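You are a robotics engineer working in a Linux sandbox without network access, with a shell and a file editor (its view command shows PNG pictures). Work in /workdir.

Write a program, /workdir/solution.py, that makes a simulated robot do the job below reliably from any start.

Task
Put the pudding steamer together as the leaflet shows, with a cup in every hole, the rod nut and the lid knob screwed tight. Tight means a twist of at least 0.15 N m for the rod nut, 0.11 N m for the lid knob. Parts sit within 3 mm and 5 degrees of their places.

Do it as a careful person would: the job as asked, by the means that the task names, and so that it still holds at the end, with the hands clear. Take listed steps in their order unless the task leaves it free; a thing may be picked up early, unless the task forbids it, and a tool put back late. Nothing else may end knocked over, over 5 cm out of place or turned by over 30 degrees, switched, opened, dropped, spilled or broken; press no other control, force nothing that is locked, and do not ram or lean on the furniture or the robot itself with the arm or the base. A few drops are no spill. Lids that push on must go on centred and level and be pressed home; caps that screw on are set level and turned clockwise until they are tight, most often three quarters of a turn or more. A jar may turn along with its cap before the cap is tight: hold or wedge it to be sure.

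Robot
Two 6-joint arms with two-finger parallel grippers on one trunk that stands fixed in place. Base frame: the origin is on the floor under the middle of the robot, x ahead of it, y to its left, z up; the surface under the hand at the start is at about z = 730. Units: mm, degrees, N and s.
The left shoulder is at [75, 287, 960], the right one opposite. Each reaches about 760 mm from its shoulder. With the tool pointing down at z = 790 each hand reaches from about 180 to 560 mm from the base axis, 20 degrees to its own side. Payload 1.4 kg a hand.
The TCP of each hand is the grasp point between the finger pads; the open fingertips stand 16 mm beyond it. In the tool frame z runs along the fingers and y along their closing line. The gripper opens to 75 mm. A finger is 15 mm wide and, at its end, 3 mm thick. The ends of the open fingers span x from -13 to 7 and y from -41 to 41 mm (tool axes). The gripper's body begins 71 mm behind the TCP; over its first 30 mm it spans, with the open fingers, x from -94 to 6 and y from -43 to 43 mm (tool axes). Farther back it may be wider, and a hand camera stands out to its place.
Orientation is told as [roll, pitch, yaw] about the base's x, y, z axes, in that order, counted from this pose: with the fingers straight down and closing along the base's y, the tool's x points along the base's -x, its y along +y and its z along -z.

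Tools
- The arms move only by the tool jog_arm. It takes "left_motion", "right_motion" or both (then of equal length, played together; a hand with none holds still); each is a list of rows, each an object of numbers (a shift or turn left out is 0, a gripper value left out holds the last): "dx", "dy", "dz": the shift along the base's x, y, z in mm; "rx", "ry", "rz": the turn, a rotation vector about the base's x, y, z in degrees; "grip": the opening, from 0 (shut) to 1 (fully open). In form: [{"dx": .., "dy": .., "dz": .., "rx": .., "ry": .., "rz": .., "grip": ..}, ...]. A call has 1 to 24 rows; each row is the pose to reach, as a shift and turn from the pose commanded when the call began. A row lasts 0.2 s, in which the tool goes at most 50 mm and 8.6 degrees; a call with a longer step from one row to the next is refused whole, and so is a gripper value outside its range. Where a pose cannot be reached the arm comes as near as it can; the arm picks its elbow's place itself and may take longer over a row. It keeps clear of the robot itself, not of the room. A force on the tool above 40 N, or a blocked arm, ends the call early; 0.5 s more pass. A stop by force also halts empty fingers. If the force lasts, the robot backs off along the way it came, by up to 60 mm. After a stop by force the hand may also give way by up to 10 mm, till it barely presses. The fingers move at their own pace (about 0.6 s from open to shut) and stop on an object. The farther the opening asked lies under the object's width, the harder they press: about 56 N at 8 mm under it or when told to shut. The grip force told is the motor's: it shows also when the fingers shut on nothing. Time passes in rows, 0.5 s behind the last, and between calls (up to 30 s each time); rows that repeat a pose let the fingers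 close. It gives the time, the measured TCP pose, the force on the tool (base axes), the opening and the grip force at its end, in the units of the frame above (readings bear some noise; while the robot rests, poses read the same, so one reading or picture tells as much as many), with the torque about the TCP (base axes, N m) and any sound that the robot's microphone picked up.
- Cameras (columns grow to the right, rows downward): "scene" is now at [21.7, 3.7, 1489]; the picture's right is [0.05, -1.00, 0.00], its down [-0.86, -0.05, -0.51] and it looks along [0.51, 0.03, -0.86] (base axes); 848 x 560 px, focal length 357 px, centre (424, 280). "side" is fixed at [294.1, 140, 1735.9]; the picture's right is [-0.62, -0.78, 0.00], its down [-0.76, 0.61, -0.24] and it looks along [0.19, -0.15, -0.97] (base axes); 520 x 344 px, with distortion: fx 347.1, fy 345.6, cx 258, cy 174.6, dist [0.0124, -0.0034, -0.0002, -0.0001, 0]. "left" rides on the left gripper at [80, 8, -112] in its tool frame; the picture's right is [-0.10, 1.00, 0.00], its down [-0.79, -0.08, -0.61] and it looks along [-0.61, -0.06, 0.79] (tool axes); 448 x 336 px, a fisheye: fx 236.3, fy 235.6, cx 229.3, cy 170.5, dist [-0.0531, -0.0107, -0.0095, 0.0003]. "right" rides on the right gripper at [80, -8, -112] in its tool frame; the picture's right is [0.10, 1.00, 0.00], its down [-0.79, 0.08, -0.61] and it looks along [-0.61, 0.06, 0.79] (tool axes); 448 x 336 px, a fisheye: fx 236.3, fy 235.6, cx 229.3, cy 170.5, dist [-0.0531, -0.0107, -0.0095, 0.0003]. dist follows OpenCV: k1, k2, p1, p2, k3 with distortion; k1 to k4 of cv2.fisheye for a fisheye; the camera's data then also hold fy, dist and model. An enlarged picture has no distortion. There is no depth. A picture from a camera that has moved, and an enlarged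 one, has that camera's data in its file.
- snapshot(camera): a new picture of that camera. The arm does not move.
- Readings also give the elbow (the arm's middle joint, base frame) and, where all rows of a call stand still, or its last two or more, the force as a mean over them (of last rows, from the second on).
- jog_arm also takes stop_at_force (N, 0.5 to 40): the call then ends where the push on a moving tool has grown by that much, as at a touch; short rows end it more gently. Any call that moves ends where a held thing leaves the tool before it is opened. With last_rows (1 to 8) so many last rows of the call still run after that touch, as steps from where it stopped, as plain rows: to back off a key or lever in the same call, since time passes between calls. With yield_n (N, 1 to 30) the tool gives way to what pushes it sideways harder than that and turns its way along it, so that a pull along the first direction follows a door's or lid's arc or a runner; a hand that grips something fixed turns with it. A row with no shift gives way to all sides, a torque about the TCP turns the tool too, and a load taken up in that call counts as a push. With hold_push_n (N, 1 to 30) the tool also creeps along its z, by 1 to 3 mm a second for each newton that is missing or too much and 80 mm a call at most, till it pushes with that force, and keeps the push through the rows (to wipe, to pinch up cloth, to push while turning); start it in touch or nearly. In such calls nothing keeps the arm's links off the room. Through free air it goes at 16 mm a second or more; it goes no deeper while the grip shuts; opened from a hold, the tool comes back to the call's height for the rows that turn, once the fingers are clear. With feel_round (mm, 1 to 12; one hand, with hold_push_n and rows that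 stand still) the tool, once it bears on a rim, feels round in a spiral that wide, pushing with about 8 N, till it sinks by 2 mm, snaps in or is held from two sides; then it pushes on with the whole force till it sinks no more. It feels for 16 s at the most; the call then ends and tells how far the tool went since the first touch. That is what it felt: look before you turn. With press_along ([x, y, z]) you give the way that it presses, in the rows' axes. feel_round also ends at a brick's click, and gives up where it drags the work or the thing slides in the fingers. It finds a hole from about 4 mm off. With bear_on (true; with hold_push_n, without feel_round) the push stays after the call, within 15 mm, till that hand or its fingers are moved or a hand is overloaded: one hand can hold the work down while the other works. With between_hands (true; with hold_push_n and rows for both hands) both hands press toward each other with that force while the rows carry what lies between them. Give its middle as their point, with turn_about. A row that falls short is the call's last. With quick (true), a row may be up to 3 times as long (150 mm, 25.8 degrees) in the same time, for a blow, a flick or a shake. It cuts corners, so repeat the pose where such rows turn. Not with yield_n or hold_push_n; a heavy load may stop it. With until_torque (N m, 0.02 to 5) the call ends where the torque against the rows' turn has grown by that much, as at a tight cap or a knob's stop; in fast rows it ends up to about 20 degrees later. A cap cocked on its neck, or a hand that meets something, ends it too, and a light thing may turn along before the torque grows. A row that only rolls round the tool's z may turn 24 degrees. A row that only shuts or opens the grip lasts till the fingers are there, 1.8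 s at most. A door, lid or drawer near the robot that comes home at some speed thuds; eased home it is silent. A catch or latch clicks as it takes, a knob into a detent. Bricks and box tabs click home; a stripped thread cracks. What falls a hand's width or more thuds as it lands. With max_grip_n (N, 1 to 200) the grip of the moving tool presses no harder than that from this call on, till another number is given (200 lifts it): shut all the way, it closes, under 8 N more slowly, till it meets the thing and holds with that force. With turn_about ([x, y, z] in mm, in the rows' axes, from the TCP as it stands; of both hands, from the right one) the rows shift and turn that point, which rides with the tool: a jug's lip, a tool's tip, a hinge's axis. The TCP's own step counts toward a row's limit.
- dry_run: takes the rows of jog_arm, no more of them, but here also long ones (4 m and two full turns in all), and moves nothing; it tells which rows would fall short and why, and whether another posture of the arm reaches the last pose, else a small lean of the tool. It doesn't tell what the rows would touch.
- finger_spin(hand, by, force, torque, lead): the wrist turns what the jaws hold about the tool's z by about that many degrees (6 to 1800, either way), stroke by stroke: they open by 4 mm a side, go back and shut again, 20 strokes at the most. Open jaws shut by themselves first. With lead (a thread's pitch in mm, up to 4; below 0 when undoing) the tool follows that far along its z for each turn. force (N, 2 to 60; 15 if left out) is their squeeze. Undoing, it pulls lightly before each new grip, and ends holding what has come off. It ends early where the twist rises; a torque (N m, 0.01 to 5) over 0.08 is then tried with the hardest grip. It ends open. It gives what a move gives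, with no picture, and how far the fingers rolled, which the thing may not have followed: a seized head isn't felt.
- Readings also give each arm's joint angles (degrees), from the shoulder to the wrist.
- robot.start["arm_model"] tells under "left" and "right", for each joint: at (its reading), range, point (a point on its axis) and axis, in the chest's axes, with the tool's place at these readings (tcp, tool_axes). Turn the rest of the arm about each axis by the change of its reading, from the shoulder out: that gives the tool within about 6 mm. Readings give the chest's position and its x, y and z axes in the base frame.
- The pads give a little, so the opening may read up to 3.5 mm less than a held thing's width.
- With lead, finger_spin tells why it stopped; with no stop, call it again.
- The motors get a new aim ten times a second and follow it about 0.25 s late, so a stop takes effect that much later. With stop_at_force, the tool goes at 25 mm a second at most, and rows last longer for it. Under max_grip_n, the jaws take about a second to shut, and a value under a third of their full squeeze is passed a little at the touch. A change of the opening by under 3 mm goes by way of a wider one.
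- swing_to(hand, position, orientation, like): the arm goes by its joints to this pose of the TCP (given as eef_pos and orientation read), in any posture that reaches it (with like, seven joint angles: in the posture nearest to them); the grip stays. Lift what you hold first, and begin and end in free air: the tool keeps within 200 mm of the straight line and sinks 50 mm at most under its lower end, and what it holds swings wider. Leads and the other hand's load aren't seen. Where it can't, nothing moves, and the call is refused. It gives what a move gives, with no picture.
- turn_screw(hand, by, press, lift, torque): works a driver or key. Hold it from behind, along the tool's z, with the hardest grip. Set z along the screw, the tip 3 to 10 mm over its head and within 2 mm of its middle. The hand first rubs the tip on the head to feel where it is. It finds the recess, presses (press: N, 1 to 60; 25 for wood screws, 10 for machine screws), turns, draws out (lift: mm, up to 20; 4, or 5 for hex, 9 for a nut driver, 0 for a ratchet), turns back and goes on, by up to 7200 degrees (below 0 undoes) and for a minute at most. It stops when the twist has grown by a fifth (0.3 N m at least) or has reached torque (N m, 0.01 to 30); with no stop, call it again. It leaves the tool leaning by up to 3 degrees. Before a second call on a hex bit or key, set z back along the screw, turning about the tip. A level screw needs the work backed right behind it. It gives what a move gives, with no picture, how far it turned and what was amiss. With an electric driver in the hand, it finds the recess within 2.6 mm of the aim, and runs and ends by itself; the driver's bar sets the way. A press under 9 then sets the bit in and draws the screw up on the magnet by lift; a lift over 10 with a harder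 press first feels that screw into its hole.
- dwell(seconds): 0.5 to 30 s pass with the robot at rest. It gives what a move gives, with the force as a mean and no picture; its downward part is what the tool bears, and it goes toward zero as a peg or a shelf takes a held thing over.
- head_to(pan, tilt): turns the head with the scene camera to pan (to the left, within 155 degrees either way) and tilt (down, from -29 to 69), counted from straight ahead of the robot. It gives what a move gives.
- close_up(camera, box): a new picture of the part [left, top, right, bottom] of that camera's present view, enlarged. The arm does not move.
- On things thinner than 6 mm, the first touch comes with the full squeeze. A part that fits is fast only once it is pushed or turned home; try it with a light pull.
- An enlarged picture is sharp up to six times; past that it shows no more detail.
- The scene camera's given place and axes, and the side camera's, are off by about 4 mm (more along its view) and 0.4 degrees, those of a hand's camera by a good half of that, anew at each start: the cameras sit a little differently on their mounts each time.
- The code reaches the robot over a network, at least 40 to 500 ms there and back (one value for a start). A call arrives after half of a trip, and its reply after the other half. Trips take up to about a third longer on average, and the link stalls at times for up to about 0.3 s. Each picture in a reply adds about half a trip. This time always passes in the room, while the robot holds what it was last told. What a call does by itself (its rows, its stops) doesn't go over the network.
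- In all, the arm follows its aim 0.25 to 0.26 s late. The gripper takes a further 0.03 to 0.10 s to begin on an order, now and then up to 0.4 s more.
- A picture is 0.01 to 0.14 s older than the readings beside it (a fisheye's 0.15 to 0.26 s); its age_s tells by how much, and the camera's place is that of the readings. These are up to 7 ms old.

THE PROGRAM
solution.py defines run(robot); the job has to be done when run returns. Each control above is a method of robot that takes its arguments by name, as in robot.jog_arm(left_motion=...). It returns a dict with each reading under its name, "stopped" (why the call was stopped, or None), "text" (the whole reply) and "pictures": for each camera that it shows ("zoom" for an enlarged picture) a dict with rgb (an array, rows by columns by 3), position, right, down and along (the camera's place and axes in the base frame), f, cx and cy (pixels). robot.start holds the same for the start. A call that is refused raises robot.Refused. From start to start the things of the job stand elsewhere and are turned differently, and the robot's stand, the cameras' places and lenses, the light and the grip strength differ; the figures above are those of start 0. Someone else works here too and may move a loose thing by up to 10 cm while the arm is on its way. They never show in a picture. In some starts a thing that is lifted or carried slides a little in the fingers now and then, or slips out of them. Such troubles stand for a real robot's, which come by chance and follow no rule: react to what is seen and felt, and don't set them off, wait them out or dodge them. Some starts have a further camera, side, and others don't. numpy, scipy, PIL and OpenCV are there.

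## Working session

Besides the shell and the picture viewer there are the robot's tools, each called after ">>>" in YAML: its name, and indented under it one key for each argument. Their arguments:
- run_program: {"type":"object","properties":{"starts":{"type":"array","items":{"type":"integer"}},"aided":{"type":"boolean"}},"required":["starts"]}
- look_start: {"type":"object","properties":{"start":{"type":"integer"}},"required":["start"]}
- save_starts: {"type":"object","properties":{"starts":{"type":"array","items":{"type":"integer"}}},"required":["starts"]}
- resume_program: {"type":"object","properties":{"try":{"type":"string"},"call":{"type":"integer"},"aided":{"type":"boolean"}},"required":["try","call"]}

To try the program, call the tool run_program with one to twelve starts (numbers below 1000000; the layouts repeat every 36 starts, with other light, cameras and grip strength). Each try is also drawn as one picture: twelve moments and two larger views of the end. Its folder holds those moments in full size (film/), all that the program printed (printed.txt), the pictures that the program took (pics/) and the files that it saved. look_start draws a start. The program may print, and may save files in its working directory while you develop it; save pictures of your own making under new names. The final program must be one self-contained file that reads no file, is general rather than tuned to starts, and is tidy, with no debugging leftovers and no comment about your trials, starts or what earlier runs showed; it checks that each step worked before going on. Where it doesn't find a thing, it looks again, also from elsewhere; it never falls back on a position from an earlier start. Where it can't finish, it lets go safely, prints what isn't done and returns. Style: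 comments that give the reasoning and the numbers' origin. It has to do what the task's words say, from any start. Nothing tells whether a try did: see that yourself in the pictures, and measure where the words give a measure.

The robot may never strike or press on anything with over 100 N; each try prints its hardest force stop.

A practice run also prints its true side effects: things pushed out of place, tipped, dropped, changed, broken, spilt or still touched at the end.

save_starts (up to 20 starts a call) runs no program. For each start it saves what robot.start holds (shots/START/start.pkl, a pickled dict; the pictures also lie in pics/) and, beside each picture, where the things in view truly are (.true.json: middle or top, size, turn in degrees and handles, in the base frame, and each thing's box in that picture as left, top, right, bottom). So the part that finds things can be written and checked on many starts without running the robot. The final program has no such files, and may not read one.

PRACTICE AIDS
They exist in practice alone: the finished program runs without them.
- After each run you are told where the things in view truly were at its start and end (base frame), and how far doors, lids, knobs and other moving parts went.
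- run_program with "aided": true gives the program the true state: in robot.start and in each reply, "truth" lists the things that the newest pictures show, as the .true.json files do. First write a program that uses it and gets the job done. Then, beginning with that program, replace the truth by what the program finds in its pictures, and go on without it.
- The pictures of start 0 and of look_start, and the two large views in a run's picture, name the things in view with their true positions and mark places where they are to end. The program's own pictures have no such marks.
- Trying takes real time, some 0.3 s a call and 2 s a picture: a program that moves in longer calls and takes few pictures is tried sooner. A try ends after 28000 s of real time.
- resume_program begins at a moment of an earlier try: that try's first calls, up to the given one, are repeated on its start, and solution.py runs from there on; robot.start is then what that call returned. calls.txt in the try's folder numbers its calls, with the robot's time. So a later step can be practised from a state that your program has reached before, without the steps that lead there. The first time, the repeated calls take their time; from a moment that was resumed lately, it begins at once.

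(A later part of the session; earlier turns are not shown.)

View /workdir/runs/045_start113/film.png

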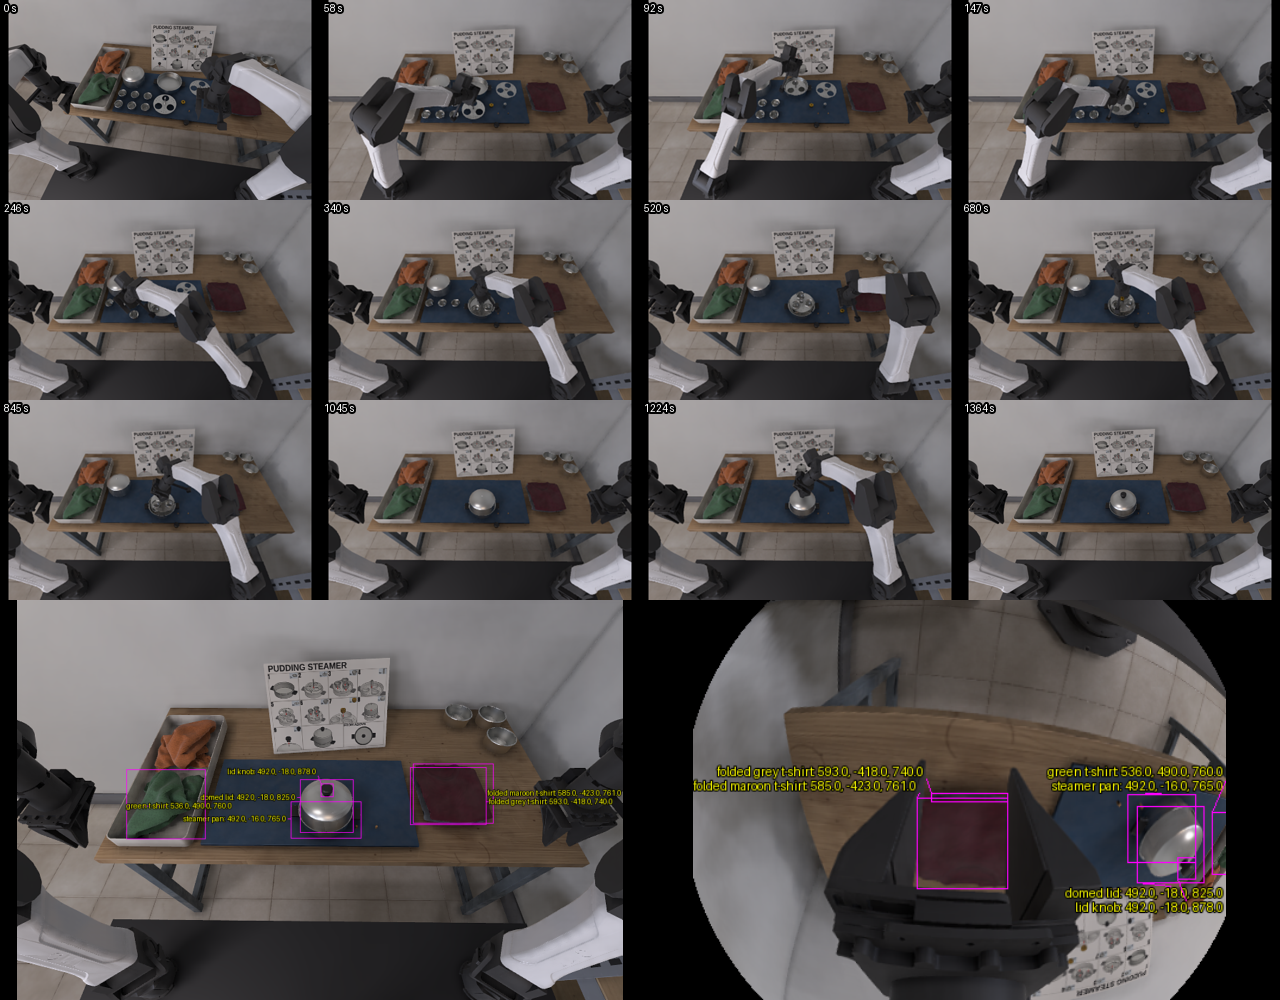

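```bash
cd /workdir; cat src/s3_vision.py src/s4_arm.py
```

```text
# ======================================================================================
# Seeing. Everything is measured in one way: the edges of known shapes are drawn into a
# picture, and the poses that are free are changed till they lie on the picture's edges.
# ======================================================================================

class Picture:
    """One picture with its lens, and its edges at several scales."""

    def __init__(self, data):
        self.rgb = np.asarray(data["rgb"])
        self.height, self.width = self.rgb.shape[:2]
        self.focal = np.array([data["f"], data.get("fy", data["f"])], float)
        self.centre = np.array([data["cx"], data["cy"]], float) - 0.5  # told from a pixel's corner
        self.fisheye = data["dist"] if data.get("model") == "fisheye" else None
        left, _, right = np.linalg.svd(np.array([data["right"], data["down"], data["along"]]).T)
        self.pose = pose(left @ right, data["position"])
        # Brightness, and blue against red: the hue tells steel from the board and from wood
        # even where they are equally bright. Red and green weigh most, as the board is blue.
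        red, green, blue = np.moveaxis(self.rgb.astype(np.float32), 2, 0)
        self.tones = np.dstack([0.5 * red + 0.4 * green + 0.1 * blue, 0.9 * (blue - red)])
        self.slopes = self.slopes_of(self.tones, 0.8)
        self.fields = {}

    @staticmethod
    def slopes_of(tones, blur):
        smooth = cv2.GaussianBlur(tones, (0, 0), blur)
        return np.dstack([cv2.Scharr(smooth, cv2.CV_32F, 1, 0), cv2.Scharr(smooth, cv2.CV_32F, 0, 1)]) / 32

    def field(self, level):
        """Edge directions at 1 / 2^level of the size: two channels unsigned, two signed."""
        if level not in self.fields:
            tones = self.tones
            for _ in range(level):
                tones = cv2.pyrDown(tones)
            slopes = self.slopes_of(tones, 0.7)
            across, along = slopes[..., :2], slopes[..., 2:]
            power = (slopes ** 2).sum(2) + 4.0 ** 2  # grain gives slopes of up to about 4 levels a pixel
            field = np.dstack([(across ** 2 - along ** 2).sum(2) / power, 2 * (across * along).sum(2) / power,
                               across[..., 0] / np.sqrt(power), along[..., 0] / np.sqrt(power)])
            self.fields[level] = cv2.GaussianBlur(field, (0, 0), 0.8)
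        return self.fields[level]

    def project(self, points):
        """Pixels of points given in the camera's axes; those out of the lens's field land far outside."""
        flat, depth = points[..., :2], points[..., 2:]
        if self.fisheye is None:
            return np.where(depth > 5, self.centre + self.focal * flat / np.maximum(depth, 5), -1e4)
        radius = np.linalg.norm(flat, axis=-1, keepdims=True) + 1e-9
        angle = np.arctan2(radius, depth)
        bent = angle * (1 + sum(k * angle ** (2 * i + 2) for i, k in enumerate(self.fisheye)))
        return np.where(angle < 1.0, self.centre + self.focal * flat * bent / radius, -1e4)  # black from 1.03 rad on

    def inside(self, pixels, margin=3):
        return ((pixels > margin) & (pixels < [self.width - 1 - margin, self.height - 1 - margin])).all(-1)


def sample(image, pixels):
    """Values of an image at a two-dimensional array of pixels."""
    return cv2.remap(image, pixels.astype(np.float32), None, cv2.INTER_LINEAR, borderMode=cv2.BORDER_CONSTANT)


class Freedom:
    """How some bodies may have moved together: each column of the basis is one standard deviation."""

    def __init__(self, bodies, basis, pivot=None):
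        self.bodies = bodies
        self.pivot = bodies[0].pose[:3, 3].copy() if pivot is None else pivot
        basis = np.asarray(basis, float)
        self.basis = np.diag(basis)[:, basis > 0] if basis.ndim == 1 else basis


class Fit:
    """The poses that make the drawn edges of some parts meet the edges in pictures from one camera.
    Screens only hide things. Minor freedoms are too small to be searched; they only take up small errors."""

    def __init__(self, pictures, camera, parts, freedoms, screens=(), minor=()):
        self.pictures, self.camera, self.parts, self.screens = pictures, camera, list(parts), list(screens)
        self.freedoms, self.major = list(freedoms) + list(minor), len(freedoms)
        self.columns = np.cumsum([0] + [freedom.basis.shape[1] for freedom in self.freedoms])
        self.state = np.zeros(self.columns[-1])  # in standard deviations
        self.spread = np.eye(len(self.state))
        self.views = []

    def pose_of(self, body, minor=True):
        result = body.pose
        for index in reversed(range(len(self.freedoms) if minor else self.major)):
            freedom, state = self.freedoms[index], self.state[self.columns[index]:self.columns[index + 1]]
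            if body in freedom.bodies:
                result = nudged(result, freedom.basis @ state, freedom.pivot)
        return result

    def draw(self):
        """Find the edge points in sight, their pixels, and how these move with the state."""
        camera = self.pose_of(self.camera)
        eye, to_camera = camera[:3, 3], inverse(camera)
        poses = {body: self.pose_of(body) for body in self.parts + self.screens}
        edges = [part.shape.edges_from(poses[part], eye) for part in self.parts]
        owner = np.repeat(np.arange(len(edges)), [len(rows) for rows in edges])
        edges = np.concatenate(edges)
        wanted = np.any([picture.inside(picture.project(carry(to_camera, edges[:, PLACE])))
                         for picture in self.pictures], axis=0)
        for body, frame in poses.items():
            if body in self.parts and isinstance(body.shape, Gripper):
                continue  # only its outline is drawn
            back = inverse(frame)
            wanted[wanted] = ~body.shape.hides(carry(back, edges[wanted, PROBE]), carry(back, eye))
        edges, owner = edges[wanted], owner[wanted]
        motion = np.zeros((len(edges), 3, len(self.state)))
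        for freedom, first, last in zip(self.freedoms, self.columns, self.columns[1:]):
            share = np.array([float(part in freedom.bodies) - (self.camera in freedom.bodies) for part in self.parts])
            lever = (edges[:, PLACE] - freedom.pivot)[:, :, None]
            swept = np.cross(np.radians(freedom.basis[3:])[None], lever, axis=1)
            motion[:, :, first:last] = share[owner, None, None] * (freedom.basis[:3] + swept)
        self.views = []
        for picture in self.pictures:
            pixels = picture.project(carry(to_camera, edges[:, PLACE]))
            seen = picture.inside(pixels)
            rows, pixels = edges[seen], pixels[seen]
            lens = np.stack([picture.project(carry(to_camera, rows[:, PLACE] + 0.01 * axis)) - pixels
                             for axis in np.eye(3)], axis=2) / 0.01
            normal = unit(np.einsum("nij,nj->ni", lens, rows[:, TANGENT])) @ [[0, 1], [-1, 0]]
            normal *= np.where(np.einsum("ni,nij,nj->n", normal, lens, rows[:, INWARD]) < 0, -1, 1)[:, None]
            self.views.append(dict(picture=picture, pixels=pixels, normal=normal, owner=owner[seen],
                                   motion=lens @ motion[seen], edges=rows,
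                                   noise=np.hypot(0.3, rows[:, SLACK] * np.linalg.norm(lens, axis=(1, 2)) / 1.4)))

    def score(self, steps, blur, shading=1.0):
        """How well edges of the right direction and shading lie under the drawn ones, for each trial step."""
        total, count = np.zeros(len(steps)), 0
        for view in self.views:
            if not len(view["pixels"]):
                continue
            every = slice(None, None, 1 + len(view["pixels"]) // 250)
            zoom = view["picture"].focal[0] / min(picture.focal[0] for picture in self.pictures)
            level = int(np.clip(np.round(np.log2(blur * zoom)), 0, 4))
            pixels = view["pixels"][every] + np.einsum("nij,kj->kni", view["motion"][every], steps, optimize=True)
            x, y = view["normal"][every].T
            shade = shading * view["edges"][every, SHADE]
            wanted = np.stack([x * x - y * y, 2 * x * y, shade * x, shade * y], 1).astype(np.float32)
            total += sample(view["picture"].field(level), pixels / 2 ** level).reshape(len(steps), -1) @ wanted.ravel()
            count += len(wanted)
        return total / max(count, 1)

    def search(self):
        """Try random states from the whole doubt, then ever nearer round the best, on ever finer edges."""
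        self.draw()
        widest = min(picture.focal[0] for picture in self.pictures)
        rows = np.concatenate([np.einsum("ni,nij->nj", view["normal"], view["motion"])
                               * widest / view["picture"].focal[0] for view in self.views])
        if len(rows) < 8:
            return self
        rows[:, self.columns[self.major]:] = 0
        power, ways = np.linalg.eigh(rows.T @ rows / len(rows))
        power, ways = power[-self.columns[self.major]:], ways[:, -self.columns[self.major]:]
        effect = np.sqrt(np.maximum(power, 1e-9))  # pixels for one standard deviation along each way
        finest = widest / max(picture.focal[0] for picture in self.pictures)
        blur, seeds, width = max(effect.max() / 4, finest), np.zeros((1, len(effect))), 1.3 * np.ones(len(effect))
        tries = int(np.clip(150 * np.prod(np.maximum(effect / blur, 1)), 200, 5000))
        while True:
            steps = seeds[:, None] + RANDOM.normal(size=(len(seeds), tries, len(effect))) * width * (effect > blur / 3)
            steps[:, 0] = seeds
            steps = steps.reshape(-1, len(effect))
            merit = self.score(steps @ ways.T, blur) - 0.004 * ((self.state + steps @ ways.T) ** 2).sum(1)
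            order = np.argsort(-merit)
            kept = [order[0]]
            for index in order[1:300]:
                if len(kept) < 8 and np.linalg.norm((steps[kept] - steps[index]) * effect, axis=1).min() > 1.5 * blur:
                    kept.append(index)
            if blur < 0.75 * finest:
                break
            seeds, tries, width, blur = steps[kept], 120, np.minimum(0.7, 0.6 * blur / effect), blur * 0.6
        self.state = self.state + ways @ steps[order[0]]
        return self

    @staticmethod
    def match(view, reach):
        """Distance along each normal to the likeliest edge within reach, and that edge's strength."""
        offsets = np.linspace(-1, 1, 25) * reach[:, None]
        slopes = sample(view["picture"].slopes, view["pixels"][:, None] + offsets[..., None] * view["normal"][:, None])
        x, y = view["normal"].T[:, :, None, None]
        across, along = slopes[..., :2] * x + slopes[..., 2:] * y, slopes[..., 2:] * x - slopes[..., :2] * y
        strength = np.linalg.norm(across, axis=2)
        merit = np.sqrt(np.maximum(strength - np.linalg.norm(along, axis=2), 0))
        merit *= np.where(across[..., 0] * view["edges"][:, SHADE, None] < 0, 0.4, 1.0)
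        merit *= np.exp(-(offsets / reach[:, None]) ** 2)
        peak = (strength[:, 1:-1] >= strength[:, :-2]) & (strength[:, 1:-1] > strength[:, 2:])
        best, each = (merit[:, 1:-1] * peak).argmax(1) + 1, np.arange(len(reach))
        before, at, after = (strength[each, best + k] for k in (-1, 0, 1))
        fine = np.clip(0.5 * (before - after) / (before - 2 * at + after - 1e-9), -1, 1) * reach / 12
        found = peak[each, best - 1] & (at > 1.5 * np.linalg.norm(along[each, best], axis=1))
        return offsets[each, best] + fine, at * found

    def refine(self, reaches=(5, 3.5, 2.5, 2, 2)):
        """Least squares on the distances to the nearest edges; those far off count for little."""
        for reach in reaches:
            self.draw()
            self.views = [view for view in self.views if len(view["pixels"])]
            if not self.views:
                break
            for view in self.views:
                view["gap"], view["strength"] = self.match(view, reach + 1.5 * view["noise"])
                view["rows"] = np.einsum("ni,nij->nj", view["normal"], view["motion"])
            rows, gap, noise, strength, owner = (np.concatenate([view[key] for view in self.views])
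                                                 for key in ("rows", "gap", "noise", "strength", "owner"))
            # A part's errors go together, so however many points it has, they count as 30 at most.
            trust = strength ** 2 / (strength ** 2 + 5.0 ** 2)
            trust *= np.minimum(1, 30 / (np.bincount(owner, trust) + 1e-9))[owner] / noise ** 2
            step = np.zeros(len(self.state))
            for tolerance in (0.6 * reach, 0.4 * reach, 0.25 * reach, 0.2 * reach):
                weight = trust / (1 + ((gap - rows @ step) / (tolerance + 1.5 * noise)) ** 2) ** 2
                self.spread = np.linalg.inv(rows.T @ (rows * weight[:, None]) + np.eye(len(step)))
                step = self.spread @ (rows.T @ (weight * gap) - self.state)
            self.state = self.state + step
            for view in self.views:
                view["met"] = (view["strength"] > 2.5) & (abs(view["gap"] - view["rows"] @ step) < 0.4 + 1.5 * view["noise"])
        return self

    def count(self, part):
        return sum(int((view["owner"] == self.parts.index(part)).sum()) for view in self.views)

    def support(self, part):
        """The share of a part's edge points in sight that lie on an edge of the picture."""
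        met = sum(int(view["met"][view["owner"] == self.parts.index(part)].sum()) for view in self.views)
        return met / max(self.count(part), 10)


# ======================================================================================
# The arms. Their readings are off by up to 10 mm and 6 degrees, so each arm learns its own
# errors from its camera, and all poses below are true ones unless they are called "read".
# ======================================================================================

# Joint ranges and link lengths are those of robot.start["arm_model"]; its third joint never moves.
JOINT_RANGE = np.array([[-148, 173], [-88, 118], [2, 175], [-88, 88], [2, 178], [-118, 118]], float)
UPPER_ARM, FOREARM, WRIST, HAND = 264.0, np.array([245.0, 0, 60]), 74.0, np.array([44.0, 0, 166.35])
FULL_OPENING = 75.0
FRICTION_LAG = np.array([0.12, 0.33, 0.25, 0.3, 0.28, 0.2])  # by how much each joint trails its command, as measured
STIFFNESS = np.array([1.4, 1.4, 1.4, 0.2, 0.2, 0.2])  # N m a degree, from the torque readings against that lag
MOST_LAG = 8.0  # the robot takes a joint that is held 8.6 degrees off its command for blocked

# What an arm's errors are made of, each with its usual size and its spread. The load is the hand's own
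# weight: it bends the joints, and lays the two last ones against one side of their play.
ERROR_GROUPS = dict(zero=([0, 0, 1, 0, 0, 0], [1.5, 1.5, 1.8, 2.2, 1.5, 2.2]), bend=([0, -0.2, 0.7, 1, 3], [0.3, 0.5, 1, 1, 3]),
                    play=([0, 0], [0.2, 0.2]), frame=([2, 0, 0, 0, -0.8, 0], [7, 7, 4, 0.4, 0.4, 0.5]),
                    tool=([0] * 6, [1.2, 1.2, 1.2, 0.3, 0.3, 0.3]), local=([0] * 6, [0.9, 0.9, 0.7, 0.2, 0.2, 0.2]))
USUAL_ERRORS, ERROR_SPREAD = (np.concatenate(column).astype(float) for column in zip(*ERROR_GROUPS.values()))
LOCAL = slice(-6, None)  # what no joint error explains holds only near the posture in which it was seen


class Link:
    """The robot, with its newest readings."""

    def __init__(self, robot):
        self.robot, self.readings = robot, robot.start

    def call(self, control, **arguments):
        try:
            reply = getattr(self.robot, control)(**arguments)
        except self.robot.Refused as refusal:
            raise Trouble(f"{control} was refused: {refusal}") from None
        if "left_eef_pos" in reply:
            self.readings = reply
        return reply

    def snapshot(self, camera):
        return self.call("snapshot", camera=camera)["pictures"][camera]

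    def close_up(self, camera, box):
        return self.call("close_up", camera=camera, box=[int(edge) for edge in box])["pictures"]["zoom"]


class Arm:
    def __init__(self, link, name):
        self.link, self.name, self.side = link, name, 1 if name == "left" else -1
        self.shoulder = np.array(link.readings["chest position"]) + [60, 300 * self.side, 0]
        self.aim = self.read()  # the pose last commanded, from which a call's rows are counted
        self.target, self.way = self.joints(), np.zeros(6)  # the posture it was meant to give; how each joint last turned
        self.errors, self.doubt = USUAL_ERRORS.copy(), np.diag(ERROR_SPREAD ** 2)
        self.seen_at = self.joints()
        self.mount = inverse(self.aim) @ Picture(link.readings["pictures"][name]).pose  # the camera, in the tool's axes
        self.held = None  # the part in the fingers, with its pose in the tool's axes
        self.calibrated = False

    # ---- readings ----

    def reading(self, what):
        return self.link.readings[f"{self.name}_{what}"]

    def read(self):
        roll, pitch, yaw = self.reading("orientation")
        return pose(rz(yaw) @ ry(pitch) @ rx(roll) @ DOWN, self.reading("eef_pos"))

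    def joints(self):
        joints = self.inverse_kinematics(self.read())
        return np.delete(self.reading("joint angles"), 2) if joints is None else joints

    def opening(self):
        return self.reading("width")

    def pose(self):
        return self.true_pose(self.joints())

    # ---- kinematics ----

    def chain(self, joints):
        """The tool's pose, and for joints 2 to 6 a point on the axis and the axis."""
        swivel = rz(-self.side * joints[0])
        forward = swivel @ ry(joints[1:4].sum() - 180)
        second = self.shoulder + 20 * swivel[:, 0]
        elbow = second + swivel @ ry(joints[1]) @ (UPPER_ARM * UP)
        fourth = elbow + swivel @ ry(joints[1] + joints[2] - 90) @ FOREARM
        wrist = fourth - WRIST * forward[:, 2]
        axes = forward @ rx(self.side * (joints[4] - 90)) @ rz(self.side * joints[5]) @ DOWN
        return (pose(axes, wrist + axes @ HAND), np.array([second, elbow, fourth, wrist, wrist]),
                np.array([swivel[:, 1]] * 3 + [self.side * forward[:, 0], -self.side * axes[:, 2]]))

    def inverse_kinematics(self, read):
        wrist = read[:3, 3] - read[:3, :3] @ HAND - self.shoulder
        swivel = heading(wrist)
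        rest = rz(-swivel) @ read[:3, :3] @ DOWN
        pitch = np.arctan2(rest[0, 2], rest[2, 2])
        out, up = length(wrist[:2]) - 20 + WRIST * np.sin(pitch), wrist[2] + WRIST * np.cos(pitch)
        forearm = length(FOREARM)
        cosine = (out ** 2 + up ** 2 - UPPER_ARM ** 2 - forearm ** 2) / (2 * UPPER_ARM * forearm)
        if abs(cosine) >= 1:
            return None
        bend = np.arccos(cosine)
        second = np.degrees(np.arctan2(out, up) - np.arctan2(forearm * np.sin(bend), UPPER_ARM + forearm * cosine))
        third = np.degrees(bend + np.arctan2(FOREARM[2], FOREARM[0]))
        return np.array([-self.side * swivel, second, third, np.degrees(pitch) + 180 - second - third,
                         90 - self.side * np.degrees(np.arcsin(rest[1, 2])), self.side * heading(rest[1, 1::-1])])

    def true_pose(self, joints, errors=None):
        if errors is None:
            errors = self.errors.copy()
            errors[LOCAL] *= self.nearness(joints)
        zero, bend, play, frame, tool, local = np.split(errors, [6, 11, 13, 19, 25])
        read, points, axes = self.chain(joints)
        # The weights (N) of upper arm, forearm, wrist and hand are rough: only the course of the load matters.
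        weights, places = np.array([10, 9, 4.5, 10]), np.r_[(points[:3] + points[1:4]) / 2, [carry(read, [-39, 0, -96])]]
        levers = places[None] - points[:, None]
        borne = weights * (np.arange(4) >= np.array([0, 1, 2, 3, 3])[:, None])
        load = (borne * (levers[..., 0] * axes[:, None, 1] - levers[..., 1] * axes[:, None, 0])).sum(1) / 1000
        bent = joints + zero + np.r_[0, bend * load] + np.r_[0, 0, 0, 0, play * np.tanh(load[3:] / [0.05, 0.01])]
        result = self.chain(bent)[0] @ pose(turn(tool[3:]), tool[:3])
        return nudged(nudged(result, frame, np.array([450, 0, TABLE + 100])), local)

    def nearness(self, joints):
        return np.exp(-(length(joints - self.seen_at) / 35) ** 2)

    def joints_for(self, goal, margin=0.0):
        """The joint readings that put the tool truly at the goal; None if it is out of reach."""
        read = goal
        for _ in range(1 if margin else 3):  # one pass is near enough for telling what is in reach
            joints = self.inverse_kinematics(read)
            if joints is None:
                return None
            read = goal @ inverse(self.true_pose(joints)) @ read
        joints = self.inverse_kinematics(read)
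        if joints is None or (abs(joints - JOINT_RANGE.mean(1)) > np.ptp(JOINT_RANGE, axis=1) / 2 - margin).any():
            return None
        # The elbow is straight at 14 degrees; near there the hand can hardly be steered.
        return joints if joints[2] > 20 + 3 * margin else None

    def reaches(self, *goals, margin=4.0):
        return all(self.joints_for(goal, margin) is not None for goal in goals)

    # ---- learning the errors ----

    def expect(self):
        """The tool's pose now, its covariance, and how it depends on the errors."""
        joints = self.joints()
        fade = np.ones(len(self.errors))
        fade[LOCAL] = 0.9 * self.nearness(joints)
        self.errors = self.errors * fade
        self.doubt = self.doubt * np.outer(fade, fade) + np.diag((1 - fade ** 2) * ERROR_SPREAD ** 2)
        self.seen_at = joints
        now = self.true_pose(joints, self.errors)
        slopes = np.array([step_between(now, self.true_pose(joints, self.errors + 0.05 * change)) / 0.05
                           for change in np.eye(len(self.errors))]).T
        return now, slopes @ self.doubt @ slopes.T, slopes

    def learn(self, slopes, before, step, after):
        """Take in that the tool was seen a step from where it was expected, and its covariance shrank."""
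        gain = self.doubt @ slopes.T @ np.linalg.inv(before)
        self.errors = self.errors + gain @ step
        self.doubt = self.doubt - gain @ (before - after) @ gain.T

    # ---- moving ----

    def give(self, joints):
        """The degrees by which each joint gives way when the tool presses down with 1 N."""
        tool, points, axes = self.chain(joints)
        return np.r_[0, -np.cross(axes, tool[:3, 3] - points)[:, 2]] / 1000 / STIFFNESS

    def most_push(self, joints):
        return MOST_LAG / abs(self.give(joints)).max()

    def send(self, aims, grip=None, **options):
        """Command these read poses, one a row, or more rows where a step is longer than a row may be."""
        poses = []
        for start, end in zip([self.aim] + aims, aims):
            step = step_between(start, end)
            count = 1 + int(max(length(step[:3]) / 48, length(step[3:]) / 8.4))
            poses += [nudged(start, step * (k + 1) / count) for k in range(count)]
        for first in range(0, len(poses), 24):
            rows = [dict(zip(("dx", "dy", "dz", "rx", "ry", "rz"), step_between(self.aim, aim).tolist()))
                    for aim in poses[first:first + 24]]
            if grip is not None:
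                rows[min(1, len(rows) - 1)]["grip"] = float(np.clip(grip / FULL_OPENING, 0, 1))
            reply = self.link.call("jog_arm", **{f"{self.name}_motion": rows}, **options)
            self.aim = poses[first + len(rows) - 1]
            why = reply["stopped"] or reply.get(f"{self.name} hand out of reach, approached as far as the arm can")
            if why:
                self.aim, self.target, self.way = self.read(), self.joints(), np.zeros(6)
                raise Trouble(f"the {self.name} arm stopped: {why}")

    def follow(self, postures, pace=35.0, grip=None, press=0.0, **options):
        """Go by the joints through these postures, at up to pace mm and 7.5 degrees a row, pressing down with so many N.
        Each joint is commanded ahead by its friction lag."""
        aims = []
        for end in postures:
            step = step_between(self.chain(self.target)[0], self.chain(end)[0])
            count = 1 + int(max(length(step[:3]) / pace, length(step[3:]) / 7.5, abs(end - self.target).max() / 7.5))
            self.way = np.clip(self.way + (end - self.target) / FRICTION_LAG, -1, 1)
            for joints in np.linspace(self.target, end, count + 1)[1:]:
                lead = self.way * FRICTION_LAG + min(press, self.most_push(joints)) * self.give(joints)
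                aims.append(self.chain(joints + lead)[0])
            self.target = end
        # The last pose goes twice, to be at rest for a picture; none is taken under a hard push.
        self.send(aims + aims[-1:] * int(press < 10), grip, **options)

    def postures(self, goals):
        postures = [self.joints_for(goal) for goal in goals]
        if any(joints is None for joints in postures):
            raise Trouble(f"the {self.name} arm cannot reach {np.round(goals[-1][:3, 3])}")
        return postures

    @staticmethod
    def straight(start, goal):
        step = step_between(start, goal)
        count = 1 + int(max(length(step[:3]) / 15, length(step[3:]) / 7))
        return [nudged(start, step * (k + 1) / count) for k in range(count)]

    def slide(self, goal, pace=15.0, **options):
        """Go to the goal along a straight line."""
        self.follow(self.postures(self.straight(self.true_pose(self.target), goal)), pace, **options)

    def miss(self):
        """The step from where the tool was sent to where it is."""
        return step_between(self.chain(self.target)[0], self.read())

    def trim(self, share=1.0):
        """In free air, take the miss as a fault of the command: the weight of a load, or a call that was cut short."""
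        self.aim = nudged(self.aim, share * self.miss())

    def sink(self, goal, pace):
        """Go down to the goal. Friction leaves the hand up to 8 mm short in some postures; a touch would show as a force."""
        self.slide(goal, pace)
        if self.miss()[2] > 2.5 and self.reading("force")[2] < 4:
            self.trim(0.9)
            self.slide(goal, pace)

    def land(self, goal, tolerance=1.5, tries=4, point=(0, 0, 0)):
        """Bring a point of the tool to rest at its goal in free air. Returns by how far it missed, sideways.
        Each try arrives from above, as the joints only get over their sticking with a run-up."""
        end, above = self.postures([goal, shifted(goal, 8 * UP)])
        run_up = np.where(above - end < -0.1, -1, 1) * np.maximum(abs(above - end), 2.5 * FRICTION_LAG)
        for attempt in range(tries):
            self.follow([end + run_up, end + run_up, end + run_up / 2, end], 7.0)
            gap = carry(self.pose(), point) - carry(goal, point)
            if length(gap) > (12 if attempt else 30):
                raise Trouble(f"the {self.name} hand is held up {length(gap):.0f} mm from its goal")
            if length(gap[:2]) < tolerance and abs(gap[2]) < 1 + tolerance:
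                break
            self.trim(1.0 if length(gap) > 2.5 else 0.6)
        return length(gap[:2])

    def grip(self, opening, force=200.0, press=0.0):
        """Open or shut the fingers, in a row of their own, which lasts till they are there. Before that, the
        command gives up its lead, or the jolt would let the joints creep on."""
        self.send([self.chain(self.target + press * self.give(self.target))[0]] * 3, opening, max_grip_n=force)
```

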